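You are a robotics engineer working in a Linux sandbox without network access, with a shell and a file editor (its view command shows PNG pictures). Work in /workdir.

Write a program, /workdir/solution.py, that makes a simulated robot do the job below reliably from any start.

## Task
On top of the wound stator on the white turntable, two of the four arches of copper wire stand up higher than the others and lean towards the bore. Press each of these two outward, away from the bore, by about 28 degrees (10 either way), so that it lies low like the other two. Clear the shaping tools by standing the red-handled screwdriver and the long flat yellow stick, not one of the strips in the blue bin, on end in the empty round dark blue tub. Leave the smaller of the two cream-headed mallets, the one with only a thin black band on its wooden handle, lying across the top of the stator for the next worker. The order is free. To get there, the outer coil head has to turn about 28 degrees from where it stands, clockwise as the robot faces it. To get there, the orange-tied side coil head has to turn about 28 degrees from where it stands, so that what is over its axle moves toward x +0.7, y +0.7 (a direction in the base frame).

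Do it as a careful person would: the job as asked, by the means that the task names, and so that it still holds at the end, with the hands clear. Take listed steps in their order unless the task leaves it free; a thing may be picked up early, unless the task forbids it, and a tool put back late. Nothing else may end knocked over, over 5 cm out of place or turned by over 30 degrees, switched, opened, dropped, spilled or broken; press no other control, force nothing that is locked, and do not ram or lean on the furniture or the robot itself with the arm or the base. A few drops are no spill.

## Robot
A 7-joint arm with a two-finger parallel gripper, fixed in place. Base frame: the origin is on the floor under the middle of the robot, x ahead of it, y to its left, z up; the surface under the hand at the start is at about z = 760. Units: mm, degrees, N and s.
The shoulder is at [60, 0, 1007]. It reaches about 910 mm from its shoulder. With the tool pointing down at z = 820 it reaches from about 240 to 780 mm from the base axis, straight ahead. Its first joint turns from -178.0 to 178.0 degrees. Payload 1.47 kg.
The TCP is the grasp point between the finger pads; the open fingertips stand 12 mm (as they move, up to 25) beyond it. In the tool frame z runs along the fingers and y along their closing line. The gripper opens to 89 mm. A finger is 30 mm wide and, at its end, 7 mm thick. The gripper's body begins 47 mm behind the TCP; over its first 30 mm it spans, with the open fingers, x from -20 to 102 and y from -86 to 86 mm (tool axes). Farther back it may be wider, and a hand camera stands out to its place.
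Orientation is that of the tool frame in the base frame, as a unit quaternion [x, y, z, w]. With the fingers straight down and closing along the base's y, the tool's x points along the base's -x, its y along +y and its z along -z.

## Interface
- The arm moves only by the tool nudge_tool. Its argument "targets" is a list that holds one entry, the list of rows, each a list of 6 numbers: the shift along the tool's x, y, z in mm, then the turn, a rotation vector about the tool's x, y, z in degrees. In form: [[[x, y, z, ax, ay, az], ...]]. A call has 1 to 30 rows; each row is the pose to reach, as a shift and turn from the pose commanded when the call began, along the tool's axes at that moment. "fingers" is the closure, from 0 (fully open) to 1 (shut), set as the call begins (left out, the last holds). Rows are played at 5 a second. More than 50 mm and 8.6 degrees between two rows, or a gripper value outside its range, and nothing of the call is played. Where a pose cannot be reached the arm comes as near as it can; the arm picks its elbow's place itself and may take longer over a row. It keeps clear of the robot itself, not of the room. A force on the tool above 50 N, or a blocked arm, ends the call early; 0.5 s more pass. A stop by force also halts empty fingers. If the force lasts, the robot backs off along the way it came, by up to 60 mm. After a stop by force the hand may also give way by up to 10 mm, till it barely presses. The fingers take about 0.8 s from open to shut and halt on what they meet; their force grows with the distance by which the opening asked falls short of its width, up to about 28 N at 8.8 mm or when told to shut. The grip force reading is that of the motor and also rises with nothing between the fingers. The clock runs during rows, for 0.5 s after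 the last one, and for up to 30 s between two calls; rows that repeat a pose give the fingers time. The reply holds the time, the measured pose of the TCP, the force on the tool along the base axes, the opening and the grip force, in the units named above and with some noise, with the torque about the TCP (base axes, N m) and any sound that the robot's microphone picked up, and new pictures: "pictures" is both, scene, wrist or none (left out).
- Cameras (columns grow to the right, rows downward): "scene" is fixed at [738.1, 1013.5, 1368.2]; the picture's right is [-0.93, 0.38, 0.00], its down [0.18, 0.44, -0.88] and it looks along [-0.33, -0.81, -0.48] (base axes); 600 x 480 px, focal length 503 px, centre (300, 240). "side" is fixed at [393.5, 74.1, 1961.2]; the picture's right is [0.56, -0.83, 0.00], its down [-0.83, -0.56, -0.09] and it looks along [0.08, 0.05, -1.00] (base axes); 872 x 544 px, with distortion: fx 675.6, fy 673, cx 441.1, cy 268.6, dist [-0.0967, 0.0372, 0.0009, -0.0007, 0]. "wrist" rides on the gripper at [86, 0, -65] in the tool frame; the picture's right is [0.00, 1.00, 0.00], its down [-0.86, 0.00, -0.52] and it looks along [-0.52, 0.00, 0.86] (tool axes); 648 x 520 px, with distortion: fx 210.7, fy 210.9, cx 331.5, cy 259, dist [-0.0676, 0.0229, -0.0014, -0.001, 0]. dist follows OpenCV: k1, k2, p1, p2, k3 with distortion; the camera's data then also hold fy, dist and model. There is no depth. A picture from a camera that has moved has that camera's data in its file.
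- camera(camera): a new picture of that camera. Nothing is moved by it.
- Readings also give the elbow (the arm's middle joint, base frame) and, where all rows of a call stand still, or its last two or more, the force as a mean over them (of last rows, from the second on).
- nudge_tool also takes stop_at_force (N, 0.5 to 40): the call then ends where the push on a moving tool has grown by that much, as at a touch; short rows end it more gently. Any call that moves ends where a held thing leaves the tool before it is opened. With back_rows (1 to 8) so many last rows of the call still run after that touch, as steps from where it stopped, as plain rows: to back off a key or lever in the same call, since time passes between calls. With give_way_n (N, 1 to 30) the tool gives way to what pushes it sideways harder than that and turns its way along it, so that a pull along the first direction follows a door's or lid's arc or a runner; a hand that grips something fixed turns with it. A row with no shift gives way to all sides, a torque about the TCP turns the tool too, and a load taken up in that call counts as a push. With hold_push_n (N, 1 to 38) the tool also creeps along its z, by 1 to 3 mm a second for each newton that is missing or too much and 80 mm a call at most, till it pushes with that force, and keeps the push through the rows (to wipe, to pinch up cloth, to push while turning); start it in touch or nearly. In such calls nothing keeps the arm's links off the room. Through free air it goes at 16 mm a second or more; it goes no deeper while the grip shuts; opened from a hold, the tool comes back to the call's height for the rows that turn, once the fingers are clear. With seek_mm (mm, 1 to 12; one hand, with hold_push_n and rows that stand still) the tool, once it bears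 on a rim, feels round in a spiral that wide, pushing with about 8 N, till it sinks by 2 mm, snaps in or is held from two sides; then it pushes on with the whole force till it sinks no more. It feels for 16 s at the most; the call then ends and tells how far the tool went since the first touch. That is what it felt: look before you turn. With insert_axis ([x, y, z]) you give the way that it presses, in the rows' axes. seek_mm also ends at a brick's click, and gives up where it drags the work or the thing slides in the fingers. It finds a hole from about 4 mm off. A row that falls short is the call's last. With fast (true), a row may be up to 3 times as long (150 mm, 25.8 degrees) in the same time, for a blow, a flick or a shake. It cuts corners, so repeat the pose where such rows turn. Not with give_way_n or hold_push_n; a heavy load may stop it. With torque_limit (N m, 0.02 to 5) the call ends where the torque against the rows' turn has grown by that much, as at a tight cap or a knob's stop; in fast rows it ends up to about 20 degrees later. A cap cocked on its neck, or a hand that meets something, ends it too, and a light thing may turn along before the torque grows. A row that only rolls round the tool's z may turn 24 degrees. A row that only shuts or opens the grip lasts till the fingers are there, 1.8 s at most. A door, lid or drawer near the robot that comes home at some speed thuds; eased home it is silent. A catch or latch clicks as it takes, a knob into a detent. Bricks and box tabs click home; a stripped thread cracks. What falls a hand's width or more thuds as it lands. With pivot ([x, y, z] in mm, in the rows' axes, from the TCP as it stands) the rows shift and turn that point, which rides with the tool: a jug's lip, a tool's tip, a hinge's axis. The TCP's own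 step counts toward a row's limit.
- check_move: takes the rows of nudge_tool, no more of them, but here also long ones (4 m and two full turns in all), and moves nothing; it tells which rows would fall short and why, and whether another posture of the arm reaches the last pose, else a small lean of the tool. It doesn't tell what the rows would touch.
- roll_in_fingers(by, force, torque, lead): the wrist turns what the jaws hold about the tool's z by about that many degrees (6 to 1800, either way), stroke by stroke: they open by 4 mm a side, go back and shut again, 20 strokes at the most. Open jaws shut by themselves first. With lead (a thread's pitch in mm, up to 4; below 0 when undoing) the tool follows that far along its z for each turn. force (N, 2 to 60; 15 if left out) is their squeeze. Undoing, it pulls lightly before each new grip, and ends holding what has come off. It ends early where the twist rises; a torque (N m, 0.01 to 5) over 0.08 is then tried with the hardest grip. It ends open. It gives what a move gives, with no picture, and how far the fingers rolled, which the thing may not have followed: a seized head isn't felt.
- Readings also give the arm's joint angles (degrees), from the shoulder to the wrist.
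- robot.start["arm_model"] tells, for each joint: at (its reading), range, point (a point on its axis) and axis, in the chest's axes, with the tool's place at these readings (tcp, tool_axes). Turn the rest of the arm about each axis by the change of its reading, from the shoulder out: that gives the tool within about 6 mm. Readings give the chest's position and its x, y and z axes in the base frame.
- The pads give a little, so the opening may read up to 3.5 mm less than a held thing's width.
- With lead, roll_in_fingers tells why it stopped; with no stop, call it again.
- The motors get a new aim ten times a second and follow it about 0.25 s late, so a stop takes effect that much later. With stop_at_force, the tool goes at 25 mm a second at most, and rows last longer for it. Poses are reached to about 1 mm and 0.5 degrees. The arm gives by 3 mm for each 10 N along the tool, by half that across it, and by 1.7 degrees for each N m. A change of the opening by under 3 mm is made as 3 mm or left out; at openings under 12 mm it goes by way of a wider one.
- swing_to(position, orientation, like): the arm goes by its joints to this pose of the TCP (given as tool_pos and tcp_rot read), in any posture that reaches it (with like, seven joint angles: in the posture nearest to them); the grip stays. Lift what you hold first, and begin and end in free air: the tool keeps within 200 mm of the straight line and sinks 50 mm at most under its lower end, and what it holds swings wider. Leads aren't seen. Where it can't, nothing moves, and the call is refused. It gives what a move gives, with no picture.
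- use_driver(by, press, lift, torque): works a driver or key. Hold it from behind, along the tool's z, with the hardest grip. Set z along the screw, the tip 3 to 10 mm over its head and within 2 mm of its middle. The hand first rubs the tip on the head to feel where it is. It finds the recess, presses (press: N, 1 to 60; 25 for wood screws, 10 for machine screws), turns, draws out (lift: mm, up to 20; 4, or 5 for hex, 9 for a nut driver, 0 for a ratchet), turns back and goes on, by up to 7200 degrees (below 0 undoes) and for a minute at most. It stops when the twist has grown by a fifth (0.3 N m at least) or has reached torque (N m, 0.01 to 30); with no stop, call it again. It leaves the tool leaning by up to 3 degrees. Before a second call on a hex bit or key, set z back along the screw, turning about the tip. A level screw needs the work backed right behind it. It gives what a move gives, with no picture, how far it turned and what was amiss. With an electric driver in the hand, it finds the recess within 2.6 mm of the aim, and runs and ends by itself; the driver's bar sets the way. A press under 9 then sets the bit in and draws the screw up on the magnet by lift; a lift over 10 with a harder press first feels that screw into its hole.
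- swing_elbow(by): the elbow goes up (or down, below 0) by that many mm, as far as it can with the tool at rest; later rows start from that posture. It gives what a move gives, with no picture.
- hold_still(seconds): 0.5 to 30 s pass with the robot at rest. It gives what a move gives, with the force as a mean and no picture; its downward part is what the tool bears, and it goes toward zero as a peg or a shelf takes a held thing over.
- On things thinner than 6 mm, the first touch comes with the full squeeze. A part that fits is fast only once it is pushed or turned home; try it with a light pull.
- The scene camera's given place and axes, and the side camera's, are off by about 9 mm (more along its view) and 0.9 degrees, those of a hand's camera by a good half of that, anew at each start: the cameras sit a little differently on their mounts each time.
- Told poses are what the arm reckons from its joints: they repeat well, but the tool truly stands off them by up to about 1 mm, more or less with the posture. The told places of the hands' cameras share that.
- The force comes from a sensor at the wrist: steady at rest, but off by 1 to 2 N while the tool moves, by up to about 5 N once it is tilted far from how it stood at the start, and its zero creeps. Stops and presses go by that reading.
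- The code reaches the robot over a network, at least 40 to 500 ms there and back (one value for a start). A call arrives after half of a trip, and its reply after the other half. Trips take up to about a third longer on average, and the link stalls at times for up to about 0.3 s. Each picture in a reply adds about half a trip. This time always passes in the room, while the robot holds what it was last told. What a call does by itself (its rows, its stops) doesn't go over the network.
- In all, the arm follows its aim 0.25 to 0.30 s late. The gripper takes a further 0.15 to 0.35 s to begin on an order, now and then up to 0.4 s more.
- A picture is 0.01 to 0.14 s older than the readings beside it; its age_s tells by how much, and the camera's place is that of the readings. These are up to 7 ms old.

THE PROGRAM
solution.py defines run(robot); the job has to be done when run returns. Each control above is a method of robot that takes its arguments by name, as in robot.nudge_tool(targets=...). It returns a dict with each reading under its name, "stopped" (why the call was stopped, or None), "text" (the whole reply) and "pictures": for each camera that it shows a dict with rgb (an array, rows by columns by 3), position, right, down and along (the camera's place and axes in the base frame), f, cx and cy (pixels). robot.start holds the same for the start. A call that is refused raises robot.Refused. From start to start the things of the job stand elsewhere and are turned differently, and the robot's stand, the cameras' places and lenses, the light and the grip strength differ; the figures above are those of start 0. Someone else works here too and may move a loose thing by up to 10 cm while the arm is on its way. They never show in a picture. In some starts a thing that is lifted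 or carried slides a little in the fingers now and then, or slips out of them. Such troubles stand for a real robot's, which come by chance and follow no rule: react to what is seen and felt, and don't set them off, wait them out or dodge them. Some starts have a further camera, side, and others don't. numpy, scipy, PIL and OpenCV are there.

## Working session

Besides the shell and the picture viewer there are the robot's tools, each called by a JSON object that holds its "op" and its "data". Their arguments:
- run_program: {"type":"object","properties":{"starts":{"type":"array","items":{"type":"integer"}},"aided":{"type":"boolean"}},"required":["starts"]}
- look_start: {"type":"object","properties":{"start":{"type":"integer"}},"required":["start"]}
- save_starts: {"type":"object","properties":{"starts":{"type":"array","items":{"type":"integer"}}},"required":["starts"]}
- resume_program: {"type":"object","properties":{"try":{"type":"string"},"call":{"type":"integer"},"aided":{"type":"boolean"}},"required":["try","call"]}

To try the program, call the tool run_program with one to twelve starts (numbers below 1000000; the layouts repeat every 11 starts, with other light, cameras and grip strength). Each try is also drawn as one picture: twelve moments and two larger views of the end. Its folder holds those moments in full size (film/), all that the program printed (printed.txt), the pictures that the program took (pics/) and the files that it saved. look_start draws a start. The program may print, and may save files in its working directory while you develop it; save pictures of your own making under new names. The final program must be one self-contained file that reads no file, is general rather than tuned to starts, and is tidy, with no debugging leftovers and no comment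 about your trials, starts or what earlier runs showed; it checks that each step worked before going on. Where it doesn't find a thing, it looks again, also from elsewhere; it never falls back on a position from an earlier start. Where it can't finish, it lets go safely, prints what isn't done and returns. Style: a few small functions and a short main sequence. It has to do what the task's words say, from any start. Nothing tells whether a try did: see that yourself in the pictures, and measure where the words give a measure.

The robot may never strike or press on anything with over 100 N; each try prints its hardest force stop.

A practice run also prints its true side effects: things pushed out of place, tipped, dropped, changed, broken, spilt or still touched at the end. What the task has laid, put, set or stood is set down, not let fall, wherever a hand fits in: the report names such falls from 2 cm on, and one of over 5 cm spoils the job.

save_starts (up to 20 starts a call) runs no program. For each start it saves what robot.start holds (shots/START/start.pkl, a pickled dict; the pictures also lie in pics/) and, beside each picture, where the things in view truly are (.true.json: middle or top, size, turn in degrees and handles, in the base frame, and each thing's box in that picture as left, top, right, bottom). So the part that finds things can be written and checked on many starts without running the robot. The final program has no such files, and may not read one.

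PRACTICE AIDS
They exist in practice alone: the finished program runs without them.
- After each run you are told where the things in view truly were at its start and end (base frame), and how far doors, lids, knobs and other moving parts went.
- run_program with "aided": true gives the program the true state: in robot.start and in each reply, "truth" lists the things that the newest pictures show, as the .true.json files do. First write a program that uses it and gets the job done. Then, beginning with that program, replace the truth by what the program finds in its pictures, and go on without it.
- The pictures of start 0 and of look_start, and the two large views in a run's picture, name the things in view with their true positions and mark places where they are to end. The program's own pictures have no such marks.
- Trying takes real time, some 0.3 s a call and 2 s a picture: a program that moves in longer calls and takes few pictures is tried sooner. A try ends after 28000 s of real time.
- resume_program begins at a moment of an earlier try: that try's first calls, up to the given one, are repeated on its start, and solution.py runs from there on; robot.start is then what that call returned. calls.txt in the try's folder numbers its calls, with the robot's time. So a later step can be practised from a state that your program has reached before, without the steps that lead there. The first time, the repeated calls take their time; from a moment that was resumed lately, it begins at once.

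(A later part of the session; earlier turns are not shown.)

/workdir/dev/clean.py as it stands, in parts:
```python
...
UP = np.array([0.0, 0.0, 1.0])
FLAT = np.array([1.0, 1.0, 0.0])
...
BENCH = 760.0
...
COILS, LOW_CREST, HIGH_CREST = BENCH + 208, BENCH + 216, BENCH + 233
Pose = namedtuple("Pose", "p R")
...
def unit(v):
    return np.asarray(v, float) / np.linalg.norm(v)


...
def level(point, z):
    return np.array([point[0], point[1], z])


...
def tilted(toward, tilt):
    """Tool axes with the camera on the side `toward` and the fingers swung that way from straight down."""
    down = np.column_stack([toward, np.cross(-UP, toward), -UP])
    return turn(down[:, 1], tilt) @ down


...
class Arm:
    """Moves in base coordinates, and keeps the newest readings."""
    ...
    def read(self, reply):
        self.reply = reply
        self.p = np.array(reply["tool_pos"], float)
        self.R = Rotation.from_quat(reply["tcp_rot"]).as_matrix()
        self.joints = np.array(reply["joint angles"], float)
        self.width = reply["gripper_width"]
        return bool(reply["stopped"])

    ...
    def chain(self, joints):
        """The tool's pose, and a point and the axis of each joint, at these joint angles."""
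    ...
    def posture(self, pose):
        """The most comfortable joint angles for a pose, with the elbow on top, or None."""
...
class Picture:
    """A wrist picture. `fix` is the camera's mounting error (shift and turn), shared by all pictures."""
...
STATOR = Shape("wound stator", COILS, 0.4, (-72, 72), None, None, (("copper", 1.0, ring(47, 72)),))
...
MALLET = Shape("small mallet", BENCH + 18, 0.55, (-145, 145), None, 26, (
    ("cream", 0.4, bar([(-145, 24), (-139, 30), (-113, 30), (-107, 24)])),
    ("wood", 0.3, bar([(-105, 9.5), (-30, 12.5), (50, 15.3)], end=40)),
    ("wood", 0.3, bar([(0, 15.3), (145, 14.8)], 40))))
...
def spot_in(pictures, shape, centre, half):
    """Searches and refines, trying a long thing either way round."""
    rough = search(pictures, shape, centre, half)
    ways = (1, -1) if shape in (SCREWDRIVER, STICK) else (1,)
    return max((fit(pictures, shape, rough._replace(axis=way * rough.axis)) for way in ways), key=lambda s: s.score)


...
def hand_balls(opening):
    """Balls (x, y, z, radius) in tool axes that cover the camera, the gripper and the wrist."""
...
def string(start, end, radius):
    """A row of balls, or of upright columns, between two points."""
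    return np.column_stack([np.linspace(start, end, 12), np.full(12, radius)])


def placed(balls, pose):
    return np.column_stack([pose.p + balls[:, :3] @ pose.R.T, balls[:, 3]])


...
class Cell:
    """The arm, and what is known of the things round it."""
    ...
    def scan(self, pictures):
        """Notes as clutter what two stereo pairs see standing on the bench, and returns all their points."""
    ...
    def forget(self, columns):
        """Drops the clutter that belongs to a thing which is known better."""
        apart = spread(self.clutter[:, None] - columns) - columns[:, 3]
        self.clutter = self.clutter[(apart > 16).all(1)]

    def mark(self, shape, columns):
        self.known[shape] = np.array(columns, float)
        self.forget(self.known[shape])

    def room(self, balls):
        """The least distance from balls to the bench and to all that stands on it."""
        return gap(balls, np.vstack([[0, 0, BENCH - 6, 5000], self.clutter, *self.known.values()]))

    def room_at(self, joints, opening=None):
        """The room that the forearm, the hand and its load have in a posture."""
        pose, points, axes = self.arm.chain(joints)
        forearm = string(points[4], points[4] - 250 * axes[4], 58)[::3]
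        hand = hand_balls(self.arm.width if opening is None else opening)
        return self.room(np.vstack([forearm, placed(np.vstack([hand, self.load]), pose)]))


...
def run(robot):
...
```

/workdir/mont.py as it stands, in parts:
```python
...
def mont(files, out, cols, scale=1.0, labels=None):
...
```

```bash
cd /workdir && cat dev/p4_job.py
```

```text
# ---------------------------------------------------------------- pressing the coil heads

def find_stator(cell):
    pictures = locate(cell, STATOR)
    centre = cell.seen[STATOR].p
    cell.mark(STATOR, [[*level(centre, HIGH_CREST), 83], [*level(centre, BENCH + 24), 102]])
    return pictures


def crest_height(cell, angle, radius, across=None):
    """Touches an arch from above with shut fingers, their long side along the bearing `across`."""
    arm, across = cell.arm, angle if across is None else across
    point = level(cell.seen[STATOR].p + radius * heading(angle), HIGH_CREST + FINGERTIP + 14)
    outward = np.sign(heading(across) @ point) or 1
    travel(cell, Pose(point, tilted(outward * heading(across), 0)))
    if not arm.touch(LOW_CREST + FINGERTIP - 14):
        raise Trouble("no coil head is felt")
    return arm.p[2]


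def leave_crest(arm, angle):
    arm.slide(UP * 15 - 6 * heading(angle))
    arm.slide(UP * (HIGH_CREST + FINGERTIP + 25 - arm.p[2]))


def press_coil_heads(cell):
    """Presses the outer arch, and then the side arch that it overlaps, to the height of the low ones."""
    arm = cell.arm
    arm.grip(OPENING)
    above = find_stator(cell)
    if cell.high_side is None:
        pictures = stator_views(cell, cell.seen[STATOR].p)
        calibrate(cell.album + above + pictures)
        cell.seen[STATOR] = spot_in(pictures, STATOR, cell.seen[STATOR].p, 40)
        cell.high_side = raised_side(cell.scan(pictures), cell.seen[STATOR].p)
        cell.album += above
    outer, side = cell.high_side - 51, cell.high_side + 39
    arm.grip(0)
    low = crest_height(cell, outer + 180, 58)
    leave_crest(arm, outer + 180)
    for angle, radius in (outer, 50), (side, 44):
        crest_height(cell, angle, radius)
        for _ in range(12):
            if arm.p[2] < low + 0.3 or arm.slide(3 * (0.7 * heading(angle) - UP)):
                break
        leave_crest(arm, angle)
    for angle in side, outer:
        height = crest_height(cell, angle, 58, side)
        leave_crest(arm, angle)
        if height > low + 5:
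            raise Trouble("a coil head still stands high")


# ---------------------------------------------------------------- taking and letting go

Grasp = namedtuple("Grasp", "pose joints width key")


def grasps(cell, shape, along, width, tilts):
    """Scored ways to take a lying thing at a place along its axis, with the fingertips down on the bench."""
    spot, arm = cell.seen[shape], cell.arm
    point, toward = spot.p + along * spot.axis, unit(spot.axis * FLAT)
    for side, tilt in itertools.product((1, -1), tilts):
        R = tilted(side * toward, side * tilt)
        z = BENCH + (FINGERTIP - 2) * -R[2, 2] + 15 * abs(R[2, 0])
        pose = Pose(point + R[:, 2] * (z - point[2]) / R[2, 2], R)
        joints = arm.posture(pose)
        if joints is None or arm.margin(arm.solve(raised(pose, 60), joints)) < 5:
            continue
        room, key = cell.room_at(joints, width + 22), (shape.name, along, side, tilt)
        if room > -3:
            score = min(room, 12) + min(arm.margin(joints), 20) / 4 - 15 * abs(R[:, 2] @ spot.axis)
            yield score - 3 * cell.tried.count(key), Grasp(pose, joints, width, key)


def in_hand(pose, spot, along):
    """A place along a lying thing's axis, in the tool axes of a grasp that has centred it."""
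    return pose.R.T @ (spot.p + along * spot.axis - pose.p) * [1, 0, 1]


def check_grip(cell, grasp):
    if abs(cell.arm.width - grasp.width) > 4.5:
        raise Trouble("the thing is not in the fingers")


def pick_up(cell, shape, grasp):
    """Takes a thing, and returns the pose at which the fingers shut."""
    arm, spot = cell.arm, cell.seen[shape]
    cell.tried.append(grasp.key)
    arm.grip(grasp.width + 22)
    hover = raised(grasp.pose, 60)
    travel(cell, hover, arm.solve(hover, grasp.joints))
    if not still_there(cell, shape, 7):
        raise Trouble(f"the {shape.name} has been moved")
    arm.land(grasp.pose.p[2], 4)
    arm.slide(UP * 2)
    arm.grip(0)
    check_grip(cell, grasp)
    cell.taken_from = Pose(arm.p, arm.R)
    cell.load = string(*(in_hand(cell.taken_from, spot, end) for end in shape.ends), shape.girth)
    arm.slide(UP * 10, step=4)
    arm.slide(UP * 55)
    check_grip(cell, grasp)
    return cell.taken_from


def let_go(cell):
    cell.arm.grip(cell.arm.width + 22)
    cell.load, cell.taken_from = np.zeros((0, 4)), None


def back_off(cell):
    """After trouble: puts what the hand holds back where it lay, and lifts the hand clear."""
    arm = cell.arm
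    if cell.taken_from is not None and arm.width > 3:
        try:
            arm.slide(UP * np.clip(1080 - arm.p[2], 0, 110))
            travel(cell, raised(cell.taken_from, 40))
        except (Trouble, cell.refused):
            pass
        for _ in range(4):
            if arm.touch(max(arm.p[2] - 100, BENCH + 10), step=4.0):
                break
    let_go(cell)
    arm.slide(UP * np.clip(1080 - arm.p[2], 0, 110))


# ---------------------------------------------------------------- standing the tools in the tub

# A stance: where along its axis a tool is taken, how wide it is there, where its foot is, how it is to lean
# on the rim, how thick it is toward the rim, and the turns about its own axis in which it may stand.
Stance = namedtuple("Stance", "along width foot lean thickness spins")
STANCES = {
    SCREWDRIVER: [Stance(68, 6, -43, 0, 17, range(0, 360, 30))],
    STICK: [Stance(-40, 18.5, 72.5, 8, 3.5, (0, 180)), Stance(38, 17, -72.5, 8, 3.5, (0, 180))],
}


def standing(pictures, tub, shape):
    """Columns along a tool that stands in the tub, or None. Every way for it to stand is tried on the pictures."""
    disc = grid(np.zeros(3), 48, 4).reshape(-1, 3)
    feet = disc[(spread(disc) < 42) & (disc % 8 == 0).all(1)] + level(tub, TUB_FLOOR)
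    axes = disc[spread(disc) < TUB_MOUTH] + level(tub, TUB_RIM) - feet[:, None]
    axes /= np.linalg.norm(axes, axis=2, keepdims=True)
    best, colour = (0.3, None), shape.parts[0][0]
    for foot in {stance.foot for stance in STANCES[shape]}:
        shown = [picture.shows(colour, feet[:, None] + abs(along - foot) * axes)[0]
                 for picture in pictures for along in np.linspace(*shape.coloured, 8)]
        scores = np.mean(shown, 0)
        i, j = np.unravel_index(scores.argmax(), scores.shape)
        if scores[i, j] > best[0]:
            best = scores[i, j], string(feet[i], feet[i] + np.ptp(shape.ends) * axes[i, j], shape.girth)
    return best[1]


def tools_in_tub(cell):
    """Finds the tub, and tells which tools stand in it."""
    pictures = locate(cell, TUB)
    tub = cell.seen[TUB].p
    cell.mark(TUB, [[*tub, TUB_RADIUS]])
    for shape in STANCES:
        cell.known.pop(shape, None)
        columns = standing(pictures, tub, shape)
        if columns is not None:
            cell.mark(shape, columns)
    cell.scan(pictures)
    return [shape for shape in STANCES if shape in cell.known]


def upright_pose(cell, shape, stance, held):
    """The best pose, posture and lean direction for standing a tool that is taken in the pose `held`, or None."""
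    arm, spot, tub = cell.arm, cell.seen[shape], cell.seen[TUB].p
    foot = in_hand(held, spot, stance.foot)
    axis = unit(in_hand(held, spot, stance.along) - foot)
    erect = np.array([np.cross([0, 1, 0], axis), [0, 1, 0], axis])
    offset = TUB_MOUTH - stance.thickness - (TUB_RIM - TUB_FLOOR) * np.tan(np.radians(stance.lean))
    others = np.vstack([np.zeros((0, 4))] + [cell.known[other] for other in STANCES if other in cell.known])
    hand, body, options = hand_balls(stance.width + 22), string(foot, foot + 140 * axis, shape.girth), []
    for angle, spin in itertools.product(range(0, 360, 15), stance.spins):
        R = turn(heading(angle + 90), stance.lean) @ turn(UP, angle + spin) @ erect
        pose = Pose(level(tub + offset * heading(angle), TUB_FLOOR) - R @ foot, R)
        room = min(cell.room(placed(hand, pose)), gap(placed(body, pose), others))
        if room > 0 and spread(pose.p - 250 * R[:, 2]) < 620:
            options.append((min(room, 14) + 3 * R[:, 2] @ unit(tub * FLAT), pose, heading(angle)))
    for _, pose, toward in sorted(options, key=lambda option: -option[0])[:60]:
        joints = arm.posture(pose)
        hover = None if joints is None else arm.solve(raised(pose, 110), joints)
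        if min(arm.margin(joints), arm.margin(hover)) > 12 and np.abs(hover - joints).max() < 35:
            if cell.room_at(joints, stance.width + 22) > 0 or len(cell.load):
                return pose, hover, toward
    return None


def plan_standing(cell, shape):
    """The best stance and grasp from which a tool can be stood in the tub."""
    options = [(score, stance, grasp) for stance in STANCES[shape] for score, grasp in grasps(
        cell, shape, stance.along, stance.width, np.sign(stance.foot) * np.array([0, 10, 20, 30]))]
    for _, stance, grasp in sorted(options, key=lambda option: -option[0]):
        if upright_pose(cell, shape, stance, grasp.pose):
            return stance, grasp
    raise Trouble(f"the hand has no room to take the {shape.name} to the tub")


def carry_over_tub(cell, shape, stance, held):
    """Brings the tool upright over the tub, following the tub if that is moved; returns the way it is to lean."""
    for _ in range(3):
        plan = upright_pose(cell, shape, stance, held)
        if plan is None:
            break
        pose, joints, toward = plan
        travel(cell, Pose(pose.p + UP * 110 - 8 * toward, pose.R), joints)
        if still_there(cell, TUB, 9):
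            return pose, toward
        tools_in_tub(cell)
    raise Trouble("the tub cannot be reached")


def stand_tool(cell, shape):
    arm = cell.arm
    arm.grip(OPENING)
    if shape in tools_in_tub(cell):
        return
    cell.scan(locate(cell, shape))
    cell.forget(string(*(cell.seen[shape].p + end * cell.seen[shape].axis for end in shape.ends), 4))
    stance, grasp = plan_standing(cell, shape)
    pose, toward = carry_over_tub(cell, shape, stance, pick_up(cell, shape, grasp))
    check_grip(cell, grasp)
    arm.land(pose.p[2], 12)
    arm.slide(UP * 1.5)
    arm.slide((pose.p - arm.p) * FLAT, step=3)
    arm.touch(arm.p[2] - 6, arm.p[2] - 1.5, step=1.0)
    let_go(cell)
    arm.slide(turn(np.cross(UP, toward), stance.lean) @ UP * 75 - 15 * arm.R[:, 2])
    arm.grip(OPENING)
    if shape not in tools_in_tub(cell):
        raise Trouble(f"the {shape.name} does not stand in the tub")


# ---------------------------------------------------------------- laying the mallet

BALANCE, MALLET_SLOPE, HANDLE_DEPTH = -35, 3, 10


def mallet_on_stator(cell):
    pictures = find_stator(cell)
    centre = cell.seen[STATOR].p
    spot = spot_in(pictures, MALLET._replace(height=LOW_CREST + HANDLE_DEPTH), centre, 60)
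    balanced = spread(spot.p + BALANCE * spot.axis - centre) < 35
    return spot.score > 0.8 * MALLET.least and balanced and abs(spot.p[2] - LOW_CREST) < 35


def lying_pose(cell, held):
    """The pose that lays the mallet level across the stator, in the dips between its arches."""
    arm, spot = cell.arm, cell.seen[MALLET]
    rest = in_hand(held, spot, BALANCE + 10)
    levelled = turn(unit(np.cross(spot.axis, UP)), MALLET_SLOPE) @ held.R
    options = []
    for angle in (cell.high_side or 0) - 6 + np.arange(0, 360, 90):
        R = turn(UP, angle - bearing(spot.axis)) @ levelled
        pose = Pose(level(cell.seen[STATOR].p, LOW_CREST + HANDLE_DEPTH) - R @ rest, R)
        joints = arm.posture(pose)
        if arm.margin(joints) > 12:
            options.append((np.abs(joints - arm.joints).max(), pose))
    if not options:
        raise Trouble("the stator cannot be reached")
    return min(options, key=lambda option: option[0])[1]


def lay_mallet(cell):
    arm = cell.arm
    arm.grip(OPENING)
    if mallet_on_stator(cell):
        return
    cell.scan(locate(cell, MALLET))
    cell.forget(string(*(cell.seen[MALLET].p + end * cell.seen[MALLET].axis for end in MALLET.ends), 8))
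    _, grasp = max(grasps(cell, MALLET, BALANCE, 25, (0, 12, -12)), key=lambda option: option[0], default=(0, None))
    if grasp is None:
        raise Trouble("the hand has no room to take the mallet")
    held = pick_up(cell, MALLET, grasp)
    for _ in range(3):
        pose = lying_pose(cell, held)
        travel(cell, raised(pose, 70))
        if still_there(cell, STATOR, 14):
            break
        find_stator(cell)
    else:
        raise Trouble("the stator does not stay put")
    check_grip(cell, grasp)
    arm.land(pose.p[2], 18)
    let_go(cell)
    arm.slide(UP * 70)
    arm.grip(OPENING)
    if not mallet_on_stator(cell):
        raise Trouble("the mallet does not lie on the stator")


# ---------------------------------------------------------------- the job

def look_round(cell):
    cell.album += survey(cell, (-35, 0, 35), 560)
    calibrate(cell.album)


def persist(cell, step, *things):
    """Tries a step a few times; returns the last trouble if it never worked."""
    for _ in range(4):
        try:
            return step(cell, *things)
        except (Trouble, cell.refused) as trouble:
            reason = str(trouble)
        back_off(cell)
    return reason


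def run(robot):
    cell = Cell(robot)
    steps = [("looking over the bench", look_round), ("pressing the coil heads down", press_coil_heads),
             ("standing the screwdriver in the tub", stand_tool, SCREWDRIVER),
             ("standing the stick in the tub", stand_tool, STICK), ("laying the mallet on the stator", lay_mallet)]
    for name, *step in steps:
        reason = persist(cell, *step)
        if reason:
            print(f"Not done: {name} ({reason}).")
```

```bash
cd /workdir && cat mont.py && python -c "
import pickle,numpy as np
from mont import mont
P,fix=pickle.load(open('runs/012_start2/pics.pkl','rb'))
ids=[19,23,38,57,76,95,124,143]
mont([P[i]['rgb'] for i in ids],'v/h.png',4,0.75,[str(i) for i in ids])
"; cut -c1-220 runs/012_start2/log.txt | head -70
```

```text
import sys, cv2, numpy as np
def mont(files, out, cols, scale=1.0, labels=None):
    ims=[cv2.imread(f) if isinstance(f,str) else f for f in files]
    h=max(i.shape[0] for i in ims); w=max(i.shape[1] for i in ims)
    rows=(len(ims)+cols-1)//cols
    M=np.zeros((rows*h,cols*w,3),np.uint8)
    for k,i in enumerate(ims):
        i=i.copy()
        if labels: cv2.putText(i,str(labels[k]),(5,20),0,0.6,(0,255,255),2)
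        M[k//cols*h:k//cols*h+i.shape[0],k%cols*w:k%cols*w+i.shape[1]]=i
    if scale!=1: M=cv2.resize(M,None,fx=scale,fy=scale,interpolation=cv2.INTER_AREA if scale<1 else cv2.INTER_CUBIC)
    cv2.imwrite(out,M)
24.5 spot_in [[#4 #5 #6] stator [470.0, 148.0, 968.0] 130] -> Spot([469.7, 144.9, 968.0] yaw 0 sl 0.0 s 0.69) 
43.9 spot_in [[#7 #8 #9 #10 #11] stator [469.7, 144.9, 968.0] 40] -> Spot([469.8, 146.2, 968.0] yaw 0 sl 0.0 s 0.67) 
43.9 raised_side [[263.0, 573.0, 760.0]..[725.0, -347.0, 798.0] [469.8, 146.2, 968.0]] -> 13.1 
64.1 crest_height [ 142.1 58] -> 1000.0 | p [424.0, 182.1, 1000.0] F [0.2, 0.0, 0.9] w 0.0
66.8 leave_crest [ 142.1] -> None | p [429.0, 178.2, 1042.1] F [-0.1, -0.2, -0.3] w 0.0
73.0 crest_height [ -37.9 50] -> 1014.0 | p [508.7, 116.7, 1014.0] F [0.4, 0.1, 0.8] w 0.0
89.3 leave_crest [ -37.9] -> None | p [522.4, 104.6, 1037.7] F [0.1, 0.1, 0.2] w 0.0
95.6 crest_height [ 52.1 44] -> 1016.7 | p [497.0, 181.3, 1016.7] F [-0.5, -0.1, 1.1] w 0.0
112.0 leave_crest [ 52.1] -> None | p [509.4, 197.1, 1035.3] F [-0.3, 0.2, 0.1] w 0.0
118.4 crest_height [ 52.1 58 52.1] -> 1002.4 | p [505.5, 191.6, 1002.4] F [-0.4, 0.0, 0.8] w 0.0
121.0 leave_crest [ 52.1] -> None | p [501.9, 187.4, 1041.4] F [-0.1, -0.1, 0.1] w 0.0
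128.8 crest_height [ -37.9 58 52.1] -> 997.9 | p [515.8, 112.1, 997.9] F [-0.4, 0.6, 1.1] w 0.0
132.3 leave_crest [ -37.9] -> None | p [510.6, 114.2, 1042.2] F [0.1, -0.1, 0.2] w 0.0
132.3 press_coil_heads [] -> None | p [510.6, 114.2, 1042.2] F [0.1, -0.1, 0.2] w 0.0
144.4 spot_in [[#12 #13 #14] tub [432.0, 358.0, 845.0] 130] -> Spot([432.0, 358.8, 845.0] yaw 0 sl 0.0 s 0.64) 
144.4 standing [[#12 #13 #14] [432.0, 358.8, 845.0] screwdriver] -> None 
144.4 standing [[#12 #13 #14] [432.0, 358.8, 845.0] stick] -> None 
144.4 tools_in_tub [] -> [] 
157.2 spot_in [[#15 #16 #17] screwdriver [290.0, 396.0, 772.0] 130] -> Spot([291.5, 399.7, 773.0] yaw 66 sl -5.0 s 0.94) 
157.2 plan_standing [ screwdriver] -> [foot-43 Grasp((68, 1, np.int64(-10)) [61, 32, 0, 102, -1, 55, -4])] 
166.7   glance [#18] Spot([291.4, 401.0, 773.0] yaw 65 sl -5.0 s 0.91) off 1.3
172.9 land [ 784.3 4] -> None | p [320.8, 464.4, 787.8] F [0.0, -0.3, 1.0] w 27.7
179.9 pick_up [ screwdriver Grasp((68, 1, np.int64(-10)) [61, 32, 0, 102, -1, 55, -4])] -> Pose([321, 464, 790] g10 az-115 camz-0.2) | p [321.1, 464.5, 854.3] F [-0.1, 0.2, -0.5] w 6.5
187.2 !! swing Pose([439, 359, 1037] g87 az0 camz1.0) [71.8, 26.9, 0.0, 124.2, 75.0, -78.5, -21.9] from [61.4, 3.1, 6.9, 144.9, 55.7, -42.8, -17.4] Refused('it found no way there; nothing moved')
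188.7 !! swing Pose([439, 358, 1086] g89 az1 camz1.0) [71.8, 21.6, 0.0, 122.7, 75.0, -78.5, -21.9] from [60.5, -6.5, 7.9, 142.9, 56.3, -42.6, -18.0] Refused('it found no way there; nothing moved')
195.5   glance [#19] Spot([431.0, 357.8, 845.0] yaw 0 sl 0.0 s 0.00) off 1.4
207.4 spot_in [[#20 #21 #22] tub [432.0, 358.8, 845.0] 130] -> Spot([431.0, 358.6, 845.0] yaw 0 sl 0.0 s 0.61) 
207.4 standing [[#20 #21 #22] [431.0, 358.6, 845.0] screwdriver] -> None 
207.4 standing [[#20 #21 #22] [431.0, 358.6, 845.0] stick] -> None 
207.4 tools_in_tub [] -> [] 
213.0 !! swing Pose([430, 359, 986] g85 az-0 camz1.0) [71.9, 33.0, 0.0, 124.5, 75.1, -78.5, -21.8] from [50.5, -1.0, 10.3, 149.1, 49.2, -40.6, -12.4] Refused('it found no way there; nothing moved')
214.3 !! swing Pose([438, 358, 1037] g87 az0 camz1.0) [71.9, 26.8, 0.0, 124.4, 75.1, -78.5, -21.8] from [50.1, -6.2, 10.5, 148.5, 49.1, -40.4, -12.4] Refused('it found no way there; nothing moved')
219.6   glance [#23] Spot([430.0, 357.6, 845.0] yaw 0 sl 0.0 s 0.00) off 1.4
230.8 spot_in [[#24 #25 #26] tub [431.0, 358.6, 845.0] 130] -> Spot([431.0, 358.4, 845.0] yaw 0 sl 0.0 s 0.58) 
230.8 standing [[#24 #25 #26] [431.0, 358.4, 845.0] screwdriver] -> None 
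230.8 standing [[#24 #25 #26] [431.0, 358.4, 845.0] stick] -> None 
230.8 tools_in_tub [] -> [] 
236.7 !! swing Pose([430, 358, 986] g85 az-0 camz1.0) [71.9, 33.0, 0.0, 124.5, 75.0, -78.5, -21.8] from [58.8, -1.1, 1.9, 149.1, 49.1, -40.7, -12.1] Refused('it found no way there; nothing moved')
238.0 !! swing Pose([438, 358, 1037] g87 az0 camz1.0) [71.9, 26.8, 0.0, 124.4, 75.0, -78.5, -21.8] from [58.3, -6.4, 2.3, 148.5, 48.9, -40.5, -12.0] Refused('it found no way there; nothing moved')
244.0   glance [#27] Spot([430.0, 357.4, 845.0] yaw 0 sl 0.0 s 0.00) off 1.4
255.8 spot_in [[#28 #29 #30] tub [431.0, 358.4, 845.0] 130] -> Spot([431.2, 358.6, 845.0] yaw 0 sl 0.0 s 0.60) 
255.8 standing [[#28 #29 #30] [431.2, 358.6, 845.0] screwdriver] -> None 
255.8 standing [[#28 #29 #30] [431.2, 358.6, 845.0] stick] -> None 
255.8 tools_in_tub [] -> [] 
255.8 !! carry_over_tub [ screwdriver foot-43 Pose([321, 464, 790] g10 az-115 camz-0.2)] Trouble('the tub cannot be reached') | p [450.7, 316.8, 1059.6] F [-0.2, 0.2, 0.1] w 6.5
255.8 !! stand_tool [ screwdriver] Trouble('the tub cannot be reached') | p [450.7, 316.8, 1059.6] F [-0.2, 0.2, 0.1] w 6.5
268.1 let_go [] -> None | p [321.4, 464.3, 790.4] F [0.2, 0.1, 0.6] w 28.1
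271.4 back_off [] -> None | p [321.2, 464.3, 899.3] F [0.2, -0.5, 0.2] w 28.1
281.7 spot_in [[#31 #32 #33] tub [431.2, 358.6, 845.0] 130] -> Spot([431.8, 359.3, 845.0] yaw 0 sl 0.0 s 0.63) 
281.7 standing [[#31 #32 #33] [431.8, 359.3, 845.0] screwdriver] -> None 
281.7 standing [[#31 #32 #33] [431.8, 359.3, 845.0] stick] -> None 
281.7 tools_in_tub [] -> [] 
291.2 spot_in [[#34 #35 #36] screwdriver [291.5, 399.7, 773.0] 130] -> Spot([293.1, 399.5, 774.6] yaw 65 sl -5.1 s 0.94) 
291.2 plan_standing [ screwdriver] -> [foot-43 Grasp((68, 1, np.int64(0)) [60, 27, 0, 114, 0, 39, -5])] 
300.4   glance [#37] Spot([293.7, 401.5, 774.6] yaw 65 sl -5.1 s 0.93) off 2.1
306.6 land [ 782.0 4] -> None | p [321.8, 461.5, 785.7] F [0.0, -0.5, 1.3] w 27.7
313.3 pick_up [ screwdriver Grasp((68, 1, np.int64(0)) [60, 27, 0, 114, 0, 39, -5])] -> Pose([321, 462, 788] g0 az-57 camz-0.0) | p [321.3, 461.2, 852.8] F [-0.1, -0.3, 0.1] w 6.5
322.9   glance [#38] Spot([430.8, 358.3, 845.0] yaw 0 sl 0.0 s 0.00) off 1.4
335.1 spot_in [[#39 #40 #41] tub [431.8, 359.3, 845.0] 130] -> Spot([431.4, 358.8, 845.0] yaw 0 sl 0.0 s 0.56) 
335.1 standing [[#39 #40 #41] [431.4, 358.8, 845.0] screwdriver] -> None 
335.1 standing [[#39 #40 #41] [431.4, 358.8, 845.0] stick] -> None 
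335.1 tools_in_tub [] -> [] 
345.6   glance [#42] Spot([430.4, 357.8, 845.0] yaw 0 sl 0.0 s 0.00) off 1.4
356.9 spot_in [[#43 #44 #45] tub [431.4, 358.8, 845.0] 130] -> Spot([431.6, 358.5, 845.0] yaw 0 sl 0.0 s 0.58) 
356.9 standing [[#43 #44 #45] [431.6, 358.5, 845.0] screwdriver] -> None 
356.9 standing [[#43 #44 #45] [431.6, 358.5, 845.0] stick] -> None 
356.9 tools_in_tub [] -> [] 
365.3   glance [#46] Spot([430.6, 357.5, 845.0] yaw 0 sl 0.0 s 0.00) off 1.4
377.4 spot_in [[#47 #48 #49] tub [431.6, 358.5, 845.0] 130] -> Spot([431.2, 358.4, 845.0] yaw 0 sl 0.0 s 0.60) 
377.4 standing [[#47 #48 #49] [431.2, 358.4, 845.0] screwdriver] -> None 
```

View /workdir/v/h.png

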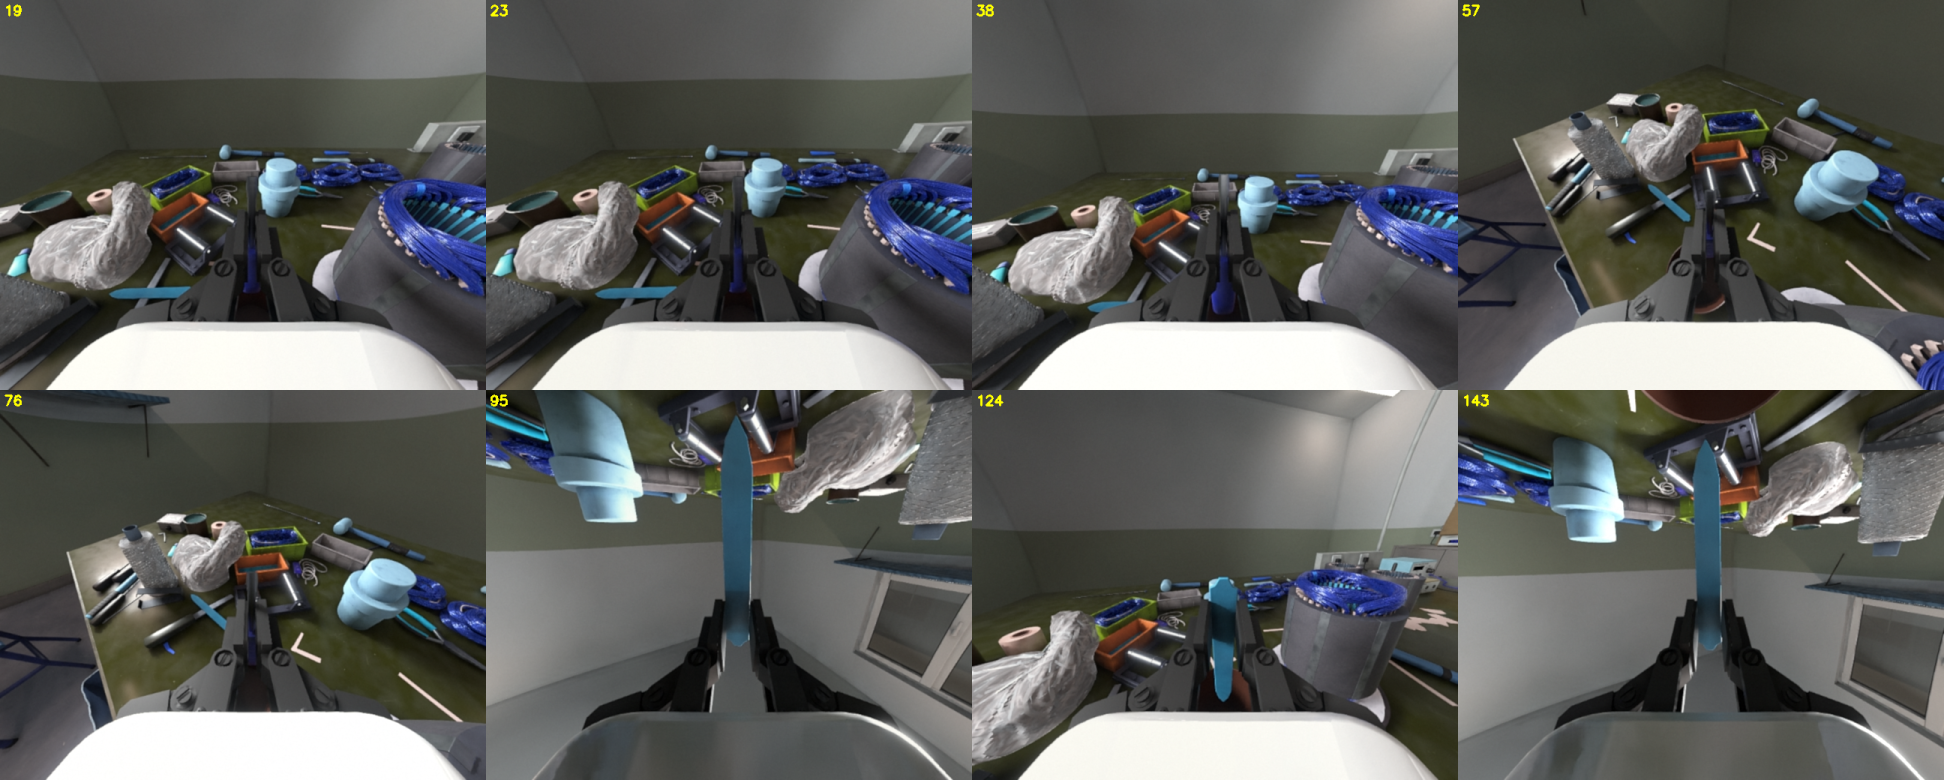

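View /workdir/start0/pics/000_side.png

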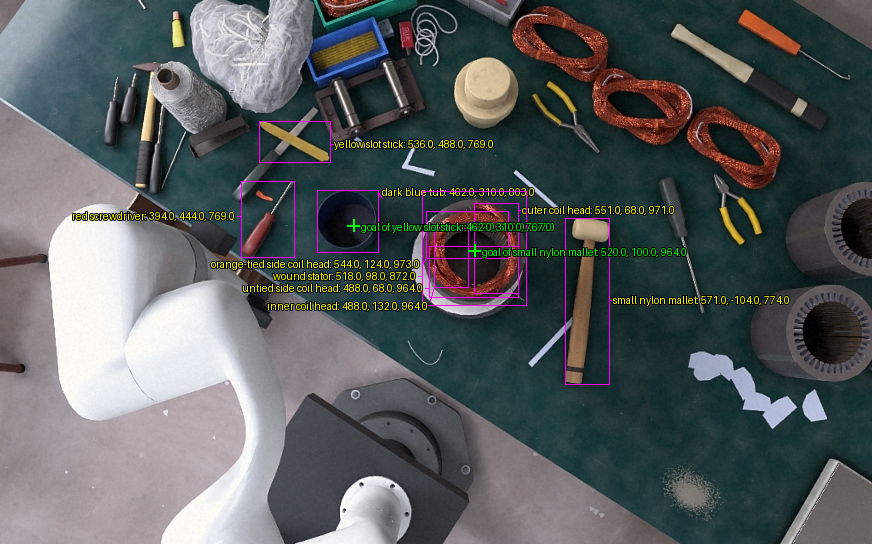

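```bash
cd /workdir && ls runs/012_start2 | head; grep -n "swing" runs/012_start2/calls.txt | sed -n 25,50p | cut -c1-260; grep "!! swing" runs/012_start2/log.txt | cut -c1-170 | awk '{$1="";print}' | sort | uniq | head -30; tail -32 runs/012_start2/log.txt | cut -c1-200
```

```text
calls.txt
film
film.png
log.txt
pics
pics.pkl
printed.txt
solution.py
89:89 165.8 s swing_to
98:98 182.2 s swing_to
99:99 183.8 s swing_to
100:100 185.6 s swing_to
101:101 187.2 s swing_to
102:102 188.7 s swing_to
103:103 190.9 s swing_to
104:104 193.4 s swing_to
105:105 194.6 s swing_to
107:107 197.4 s swing_to
108:108 200.0 s swing_to
109:109 201.7 s swing_to
111:111 204.2 s swing_to
113:113 206.4 s swing_to
115:115 211.3 s swing_to
116:116 213.0 s swing_to
117:117 214.3 s swing_to
118:118 215.6 s swing_to
119:119 217.4 s swing_to
120:120 218.6 s swing_to
122:122 221.5 s swing_to
123:123 223.3 s swing_to
124:124 225.0 s swing_to
126:126 227.4 s swing_to
128:128 229.8 s swing_to
130:130 235.0 s swing_to
 !! swing Pose([430, 358, 986] g85 az-0 camz1.0) [71.9, 33.0, 0.0, 124.5, 75.0, -78.5, -21.8] from [58.8, -1.1, 1.9, 149.1, 49.1, -40.7, -12.1] Refused('it found no
 !! swing Pose([430, 359, 986] g85 az-0 camz1.0) [71.9, 33.0, 0.0, 124.5, 75.1, -78.5, -21.8] from [50.5, -1.0, 10.3, 149.1, 49.2, -40.6, -12.4] Refused('it found no
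 !! swing Pose([438, 358, 1037] g87 az0 camz1.0) [71.9, 26.8, 0.0, 124.4, 75.0, -78.5, -21.8] from [58.3, -6.4, 2.3, 148.5, 48.9, -40.5, -12.0] Refused('it found no
 !! swing Pose([438, 358, 1037] g87 az0 camz1.0) [71.9, 26.8, 0.0, 124.4, 75.1, -78.5, -21.8] from [50.1, -6.2, 10.5, 148.5, 49.1, -40.4, -12.4] Refused('it found no
 !! swing Pose([439, 358, 1086] g89 az1 camz1.0) [71.8, 21.6, 0.0, 122.7, 75.0, -78.5, -21.9] from [60.5, -6.5, 7.9, 142.9, 56.3, -42.6, -18.0] Refused('it found no
 !! swing Pose([439, 359, 1037] g87 az0 camz1.0) [71.8, 26.9, 0.0, 124.2, 75.0, -78.5, -21.9] from [61.4, 3.1, 6.9, 144.9, 55.7, -42.8, -17.4] Refused('it found no w
 !! swing Pose([443, 349, 1090] g86 az45 camz1.0) [39.1, -2.0, 0.0, 154.8, -6.6, -58.7, 1.9] from [42.8, -12.9, 1.6, 152.2, -7.6, -23.9, 2.2] Refused('it found no wa
992.5 tools_in_tub [] -> [stick] 
992.5 stand_tool [ stick] -> None | p [452.0, 317.1, 1059.6] F [0.0, -0.6, 0.7] w 88.9
1003.8 spot_in [[#147 #148 #149] stator [469.8, 146.2, 968.0] 130] -> Spot([473.0, 147.0, 968.0] yaw 0 sl 0.0 s 0.80) 
1003.8 spot_in [[#147 #148 #149] mallet [473.0, 147.0, 968.0] 60] -> Spot([226.2, 359.6, 895.7] yaw 113 sl 7.3 s 0.09) 
1003.8 mallet_on_stator [] -> False 
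1018.8 spot_in [[#150 #151 #152] mallet [-87.0, -737.0, 778.0] 130] -> Spot([-84.7, -897.1, 751.0] yaw 167 sl 21.9 s 0.21) 
1050.2 spot_in [[#157 #158 #159] mallet [525.0, -53.0, 778.0] 130] -> Spot([519.3, -56.8, 780.4] yaw -155 sl -5.8 s 0.86) 
1050.2 !! lay_mallet [] Trouble('the hand has no room to take the mallet') | p [509.4, -95.9, 1059.7] F [0.5, -0.6, 0.5] w 88.9
1055.3 let_go [] -> None | p [509.4, -95.9, 1059.7] F [0.7, -0.5, 0.5] w 88.9
1056.6 back_off [] -> None | p [509.4, -95.8, 1080.1] F [0.7, -0.4, 0.7] w 88.9
1065.5 spot_in [[#160 #161 #162] stator [473.0, 147.0, 968.0] 130] -> Spot([473.0, 147.1, 968.0] yaw 0 sl 0.0 s 0.81) 
1065.5 spot_in [[#160 #161 #162] mallet [473.0, 147.1, 968.0] 60] -> Spot([291.3, 322.0, 977.3] yaw 71 sl -18.2 s 0.12) 
1065.5 mallet_on_stator [] -> False 
1074.0 spot_in [[#163 #164 #165] mallet [519.3, -56.8, 780.4] 130] -> Spot([519.3, -56.9, 779.5] yaw -155 sl -5.8 s 0.85) 
1074.0 !! lay_mallet [] Trouble('the hand has no room to take the mallet') | p [503.6, -99.7, 1060.0] F [0.3, -0.9, 0.6] w 88.9
1078.2 let_go [] -> None | p [503.6, -99.7, 1060.0] F [0.4, -0.7, 0.5] w 88.9
1079.6 back_off [] -> None | p [503.1, -99.5, 1080.1] F [0.4, -1.0, 0.7] w 88.9
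1088.8 spot_in [[#166 #167 #168] stator [473.0, 147.1, 968.0] 130] -> Spot([473.1, 147.1, 968.0] yaw 0 sl 0.0 s 0.81) 
1088.8 spot_in [[#166 #167 #168] mallet [473.1, 147.1, 968.0] 60] -> Spot([288.4, 362.8, 967.2] yaw 82 sl -42.3 s 0.12) 
1088.8 mallet_on_stator [] -> False 
1097.5 spot_in [[#169 #170 #171] mallet [519.3, -56.9, 779.5] 130] -> Spot([519.3, -56.8, 779.7] yaw -155 sl -5.9 s 0.86) 
1097.5 !! lay_mallet [] Trouble('the hand has no room to take the mallet') | p [503.3, -99.6, 1059.5] F [0.4, -0.6, 0.5] w 88.9
1101.8 let_go [] -> None | p [503.3, -99.6, 1059.5] F [0.7, -0.6, 0.8] w 88.9
1103.1 back_off [] -> None | p [502.9, -99.3, 1080.6] F [0.5, -0.5, 0.6] w 88.9
1112.4 spot_in [[#172 #173 #174] stator [473.1, 147.1, 968.0] 130] -> Spot([473.2, 147.1, 968.0] yaw 0 sl 0.0 s 0.81) 
1112.4 spot_in [[#172 #173 #174] mallet [473.2, 147.1, 968.0] 60] -> Spot([294.6, 381.4, 967.2] yaw -73 sl 13.1 s 0.21) 
1112.4 mallet_on_stator [] -> False 
1121.0 spot_in [[#175 #176 #177] mallet [519.3, -56.8, 779.7] 130] -> Spot([518.9, -57.1, 779.6] yaw -155 sl -6.2 s 0.84) 
1121.0 !! lay_mallet [] Trouble('the hand has no room to take the mallet') | p [503.5, -99.3, 1060.2] F [0.6, -0.7, 0.6] w 88.9
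1125.5 let_go [] -> None | p [503.5, -99.3, 1060.2] F [0.5, -0.6, 0.8] w 88.9
1126.9 back_off [] -> None | p [503.6, -99.3, 1079.5] F [0.8, -1.0, 0.7] w 88.9
1126.9 cpu 132 fix [-0.2  4.4  1.1 -0.4 -0.5  0.1]
```

```bash
cd /workdir && python -c "
import pickle
s=pickle.load(open('shots/2/start.pkl','rb'))
import pprint
pprint.pprint(s['arm_model'],width=200,compact=True)
print(s.keys())
"
```

```text
{'at': [-80.83, -49.97, 40.91, 113.48, 31.39, 105.89, 137.84],
 'axis': [[0.0, 0.0, 1.0], [0.9872, 0.1594, 0.0], [-0.1221, 0.7559, 0.6432], [0.6789, 0.5364, -0.5015], [0.7127, -0.6455, 0.2745], [0.6714, 0.7411, -0.0008], [0.0001, -0.0011, -1.0]],
 'point': [[60.0, 0.0, 0.0], [60.0, 0.0, 0.0], [24.2, 221.5, 188.5], [62.2, 201.8, 218.8], [320.0, 22.8, 376.4], [320.0, 22.8, 376.4], [376.4, -28.3, 279.5]],
 'range': [[-175.0, 175.0], [-116.0, 118.0], [-175.0, 175.0], [-3.0, 181.0], [-175.0, 175.0], [-95.0, 178.0], [-175.0, 175.0]],
 'slides': [False, False, False, False, False, False, False],
 'tcp': [376.4, -28.5, 129.7],
 'tool_axes': [[-1.0, 0.0004, -0.0001], [0.0004, 1.0, -0.0011], [0.0001, -0.0011, -1.0]]}
dict_keys(['stopped', 'text', 't', 'tool_pos', 'tcp_rot', 'ft_force', 'wrist_torque', 'gripper_width', 'finger_force', 'joint angles', 'elbow', 'chest position', 'chest axes', 'pictures', 'arm_model'])
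```

```bash
cd /workdir && cat > dev/t_sw.py <<'E'
import pickle,sys
exec(open('dev/clean.py').read())
class R_: start=pickle.load(open('shots/2/start.pkl','rb'))
arm=Arm(R_)
for b,a in [([71.9,33,0,124.5,75,-78.5,-21.8],[58.8,-1.1,1.9,149.1,49.1,-40.7,-12.1]),([71.8,21.6,0,122.7,75,-78.5,-21.9],[60.5,-6.5,7.9,142.9,56.3,-42.6,-18.0]),([39.1,-2,0,154.8,-6.6,-58.7,1.9],[42.8,-12.9,1.6,152.2,-7.6,-23.9,2.2])]:
    for j in np.linspace(a,b,5):
        pose,pts,ax=arm.chain(j); print(j.round(),pose.p.round(),pts[3].round(),pts[4].round(),pts[6].round())
    print()
E
python dev/t_sw.py; sed -n 70,135p runs/012_start2/log.txt | grep -v "standing\|tools_in_tub\|spot_in" | cut -c1-200
```

```text
[ 59.  -1.   2. 149.  49. -41. -12.] [ 443.  345. 1011.] [  83.   41. 1301.] [ 204.  257. 1052.] [ 323.  282. 1073.]
[ 62.   7.   1. 143.  56. -50. -15.] [ 456.  354. 1011.] [ 101.   80. 1291.] [ 206.  292. 1031.] [ 325.  303. 1062.]
[ 65.  16.   1. 137.  62. -60. -17.] [ 460.  358. 1006.] [ 114.  119. 1274.] [ 204.  327. 1005.] [ 320.  323. 1046.]
[ 69.  24.   0. 131.  69. -69. -19.] [454. 359. 997.] [ 121.  158. 1252.] [197. 358. 974.] [ 308.  341. 1025.]
[ 72.  33.   0. 124.  75. -78. -22.] [438. 358. 986.] [ 123.  194. 1224.] [186. 386. 937.] [289. 358. 999.]

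[ 60.  -6.   8. 143.  56. -43. -18.] [ 412.  388. 1103.] [  63.   20. 1304.] [ 173.  290. 1109.] [ 290.  311. 1143.]
[ 63.   1.   6. 138.  61. -52. -19.] [ 430.  384. 1102.] [  80.   52. 1300.] [ 181.  319. 1095.] [ 298.  323. 1134.]
[ 66.   8.   4. 133.  66. -61. -20.] [ 442.  377. 1098.] [  93.   84. 1291.] [ 186.  347. 1076.] [ 300.  334. 1122.]
[ 69.  15.   2. 128.  70. -70. -21.] [ 445.  368. 1093.] [ 103.  117. 1277.] [ 190.  373. 1054.] [ 298.  345. 1106.]
[ 72.  22.   0. 123.  75. -78. -22.] [ 439.  358. 1087.] [ 109.  149. 1260.] [ 191.  399. 1027.] [ 289.  357. 1089.]

[ 43. -13.   2. 152.  -8. -24.   2.] [ 417.  382. 1057.] [  49.   -9. 1304.] [ 251.  188. 1095.] [ 326.  282. 1121.]
[ 42. -10.   1. 153.  -7. -33.   2.] [ 427.  378. 1065.] [5.900e+01 1.000e+00 1.305e+03] [ 257.  184. 1079.] [ 331.  275. 1117.]
[ 41.  -7.   1. 154.  -7. -41.   2.] [ 434.  371. 1073.] [  70.   10. 1304.] [ 261.  180. 1063.] [ 335.  266. 1112.]
[ 40.  -5.   0. 154.  -7. -50.   2.] [ 440.  361. 1082.] [  81.   18. 1303.] [ 265.  175. 1048.] [ 337.  255. 1106.]
[ 39.  -2.   0. 155.  -7. -59.   2.] [ 444.  349. 1090.] [  93.   27. 1302.] [ 268.  169. 1032.] [ 338.  244. 1101.]

377.4 !! carry_over_tub [ screwdriver foot-43 Pose([321, 462, 788] g0 az-57 camz-0.0)] Trouble('the tub cannot be reached') | p [451.1, 317.2, 1059.8] F [-0.1, 0.0, 0.4] w 6.5
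377.4 !! stand_tool [ screwdriver] Trouble('the tub cannot be reached') | p [451.1, 317.2, 1059.8] F [-0.1, 0.0, 0.4] w 6.5
390.3 let_go [] -> None | p [322.0, 461.6, 787.1] F [-0.1, 0.4, 1.2] w 28.1
392.9 back_off [] -> None | p [322.0, 462.1, 897.6] F [0.1, -0.2, 0.6] w 28.1
423.9   glance [#56] Spot([294.6, 400.5, 774.1] yaw 65 sl -5.0 s 0.91) off 2.3
430.2 land [ 786.6 4] -> None | p [326.9, 469.3, 789.6] F [0.0, -0.2, 1.7] w 28.1
436.9 pick_up [ screwdriver Grasp((68, 1, np.int64(-30)) [61, 52, 0, 69, -2, 89, -4])] -> Pose([327, 469, 792] g30 az-114 camz-0.5) | p [327.1, 469.1, 856.7] F [0.3, -0.1, 0.2] w 6.5
447.3   glance [#57] Spot([430.6, 358.0, 845.0] yaw 0 sl 0.0 s 0.00) off 1.4
462.7   glance [#61] Spot([430.0, 357.4, 845.0] yaw 0 sl 0.0 s 0.00) off 1.4
478.6   glance [#65] Spot([430.0, 357.3, 845.0] yaw 0 sl 0.0 s 0.00) off 1.4
489.4 !! carry_over_tub [ screwdriver foot-43 Pose([327, 469, 792] g30 az-114 camz-0.5)] Trouble('the tub cannot be reached') | p [451.1, 316.3, 1059.4] F [0.2, 0.3, 0.2] w 6.5
489.4 !! stand_tool [ screwdriver] Trouble('the tub cannot be reached') | p [451.1, 316.3, 1059.4] F [0.2, 0.3, 0.2] w 6.5
502.1 let_go [] -> None | p [327.3, 469.1, 789.5] F [0.3, -0.2, 0.8] w 28.1
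504.7 back_off [] -> None | p [326.5, 469.4, 900.1] F [0.3, 0.1, 0.6] w 28.1
536.0   glance [#75] Spot([295.6, 398.8, 772.7] yaw 65 sl -4.6 s 0.91) off 1.3
542.1 land [ 785.8 4] -> None | p [326.7, 465.7, 789.0] F [0.0, -0.6, 1.3] w 28.1
548.9 pick_up [ screwdriver Grasp((68, 1, np.int64(-20)) [61, 41, 0, 87, -2, 72, -4])] -> Pose([326, 466, 791] g20 az-114 camz-0.3) | p [326.6, 465.6, 856.2] F [0.2, -0.2, -0.3] w 6.5
555.8 !! swing Pose([443, 349, 1090] g86 az45 camz1.0) [39.1, -2.0, 0.0, 154.8, -6.6, -58.7, 1.9] from [42.8, -12.9, 1.6, 152.2, -7.6, -23.9, 2.2] Refused('it found no way there; nothing moved')
562.5   glance [#76] Spot([430.8, 358.0, 845.0] yaw 0 sl 0.0 s 0.00) off 1.4
582.5   glance [#80] Spot([430.5, 357.5, 845.0] yaw 0 sl 0.0 s 0.00) off 1.4
603.0   glance [#84] Spot([430.2, 357.8, 845.0] yaw 0 sl 0.0 s 0.00) off 1.4
614.3 !! carry_over_tub [ screwdriver foot-43 Pose([326, 466, 791] g20 az-114 camz-0.3)] Trouble('the tub cannot be reached') | p [450.1, 317.9, 1059.6] F [0.4, 0.0, 0.0] w 6.5
614.3 !! stand_tool [ screwdriver] Trouble('the tub cannot be reached') | p [450.1, 317.9, 1059.6] F [0.4, 0.0, 0.0] w 6.5
627.4 let_go [] -> None | p [326.0, 465.8, 789.8] F [0.6, -0.3, 0.5] w 28.1
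630.0 back_off [] -> None | p [325.6, 466.3, 899.8] F [0.0, -0.5, 0.5] w 28.1
```

```bash
cd /workdir && cat > dev/off.py <<'E'
import pickle,sys
exec(open('dev/clean.py').read())
sys.path.insert(0,'.')
from mont import mont
def load(run):
    P,fix=pickle.load(open(run+'/pics.pkl','rb'))
    k=int(run.split('start')[1])
    class R_:
        start=pickle.load(open(f'shots/{k%11}/start.pkl','rb')); Refused=KeyError
    cell=Cell(R_); cell.fix[:]=fix
    class L:
        def __getitem__(s,i):
            if isinstance(i,slice): return [s[j] for j in range(i.start,i.stop)]
            d=P[i]
            try: return Picture(d,cell.fix,d['width'],d.get('laden',False))
            except TypeError: return Picture(d,cell.fix,d['width'])
    return cell,L(),P
E
cat > dev/t_m.py <<'E'
exec(open('dev/off.py').read())
cell,L,P=load('runs/012_start2')
cell.scan(L[7:12]); cell.scan(L[157:160])
cell.mark(STATOR, [[473,147,HIGH_CREST, 83], [473,147, BENCH + 24, 102]])
s=cell.seen[MALLET]=spot_in(L[157:160],MALLET,np.array([525,-53,778.]),130); print(s)
c0=cell.clutter.copy()
cell.forget(string(*(s.p + end * s.axis for end in MALLET.ends), 8))
c=cell.clutter; d=c[:,:3]-s.p; lat=np.cross(UP,unit(s.axis*FLAT))
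x,y=d@unit(s.axis*FLAT),d@lat
m=(abs(x)<170)&(abs(y)<90)
print(np.c_[x,y,c[:,2]][m].round())
for side in (1,-1):
  for tilt in (0,12):
    R=tilted(side*unit(s.axis*FLAT),side*tilt); pose=Pose(level(s.p-35*s.axis,782),R); j=cell.arm.posture(pose)
    b=placed(hand_balls(47),pose); print(side,tilt,j is not None and cell.room_at(j,47),[round(cell.room(k[None])) for k in b])
mont([P[i]['rgb'][...,::-1] for i in (157,158,159)],'v/h.png',3,1)
E
python dev/t_m.py
```

```text
Spot(p=array([519.26901493, -56.76323896, 780.40616354]), axis=array([-0.89843081, -0.42717566, -0.1017007 ]), score=np.float64(0.8566861638056334))
[[ -45.  -28.  812.]
 [ -52.  -25.  812.]
 [ -56.  -32.  812.]
 [ -63.  -28.  812.]
 [ -70.  -25.  804.]
 [ -53.   29.  788.]
 [ -78.  -22.  788.]
 [ -61.   32.  788.]
 [ -64.   25.  788.]
 [ -71.   29.  788.]
 [-102.  -36.  788.]
 [-106.  -44.  796.]
 [ -79.   32.  788.]
 [ -82.   25.  788.]
 [-106.  -26.  788.]
 [-109.  -33.  788.]
 [-113.  -40.  788.]
 [-117.  -30.  796.]
 [-120.  -37.  788.]
 [-100.   25.  788.]
 [-124.  -26.  796.]
 [-127.  -33.  796.]
 [-131.  -41.  788.]
 [-104.   35.  788.]
 [-107.   28.  796.]
 [-131.  -23.  796.]
 [-135.  -30.  796.]
 [-138.  -37.  788.]
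 [-111.   39.  788.]
 [-114.   31.  796.]
 [-118.   24.  796.]
 [-142.  -26.  796.]
 [-145.  -34.  788.]
 [-118.   42.  788.]
 [-122.   35.  796.]
 [-125.   28.  796.]
 [-152.  -30.  788.]
 [-129.   38.  796.]
 [-132.   31.  796.]
 [-136.   24.  796.]
 [-160.  -27.  788.]
 [-136.   42.  796.]
 [-139.   34.  796.]
 [-143.   27.  796.]
 [-143.   45.  788.]
 [-147.   38.  796.]
 [-150.   31.  796.]
 [-154.   23.  796.]
 [-154.   41.  788.]
 [-161.   27.  788.]]
1 0 -6.160151691266309 [89, 95, 50, 79, 78, 2, 40, 36, 58, 67, -6, 21, 11, 42, 61]
1 12 -7.6492004634468405 [89, 90, 46, 81, 80, 0, 36, 33, 55, 63, -8, 18, 8, 40, 58]
-1 0 -6.326842383592419 [50, 75, 64, 79, 78, -6, 21, 9, 41, 61, 2, 40, 34, 57, 67]
-1 12 -7.821466548384729 [31, 70, 60, 81, 80, -8, 18, 7, 38, 58, 0, 36, 31, 53, 63]
```

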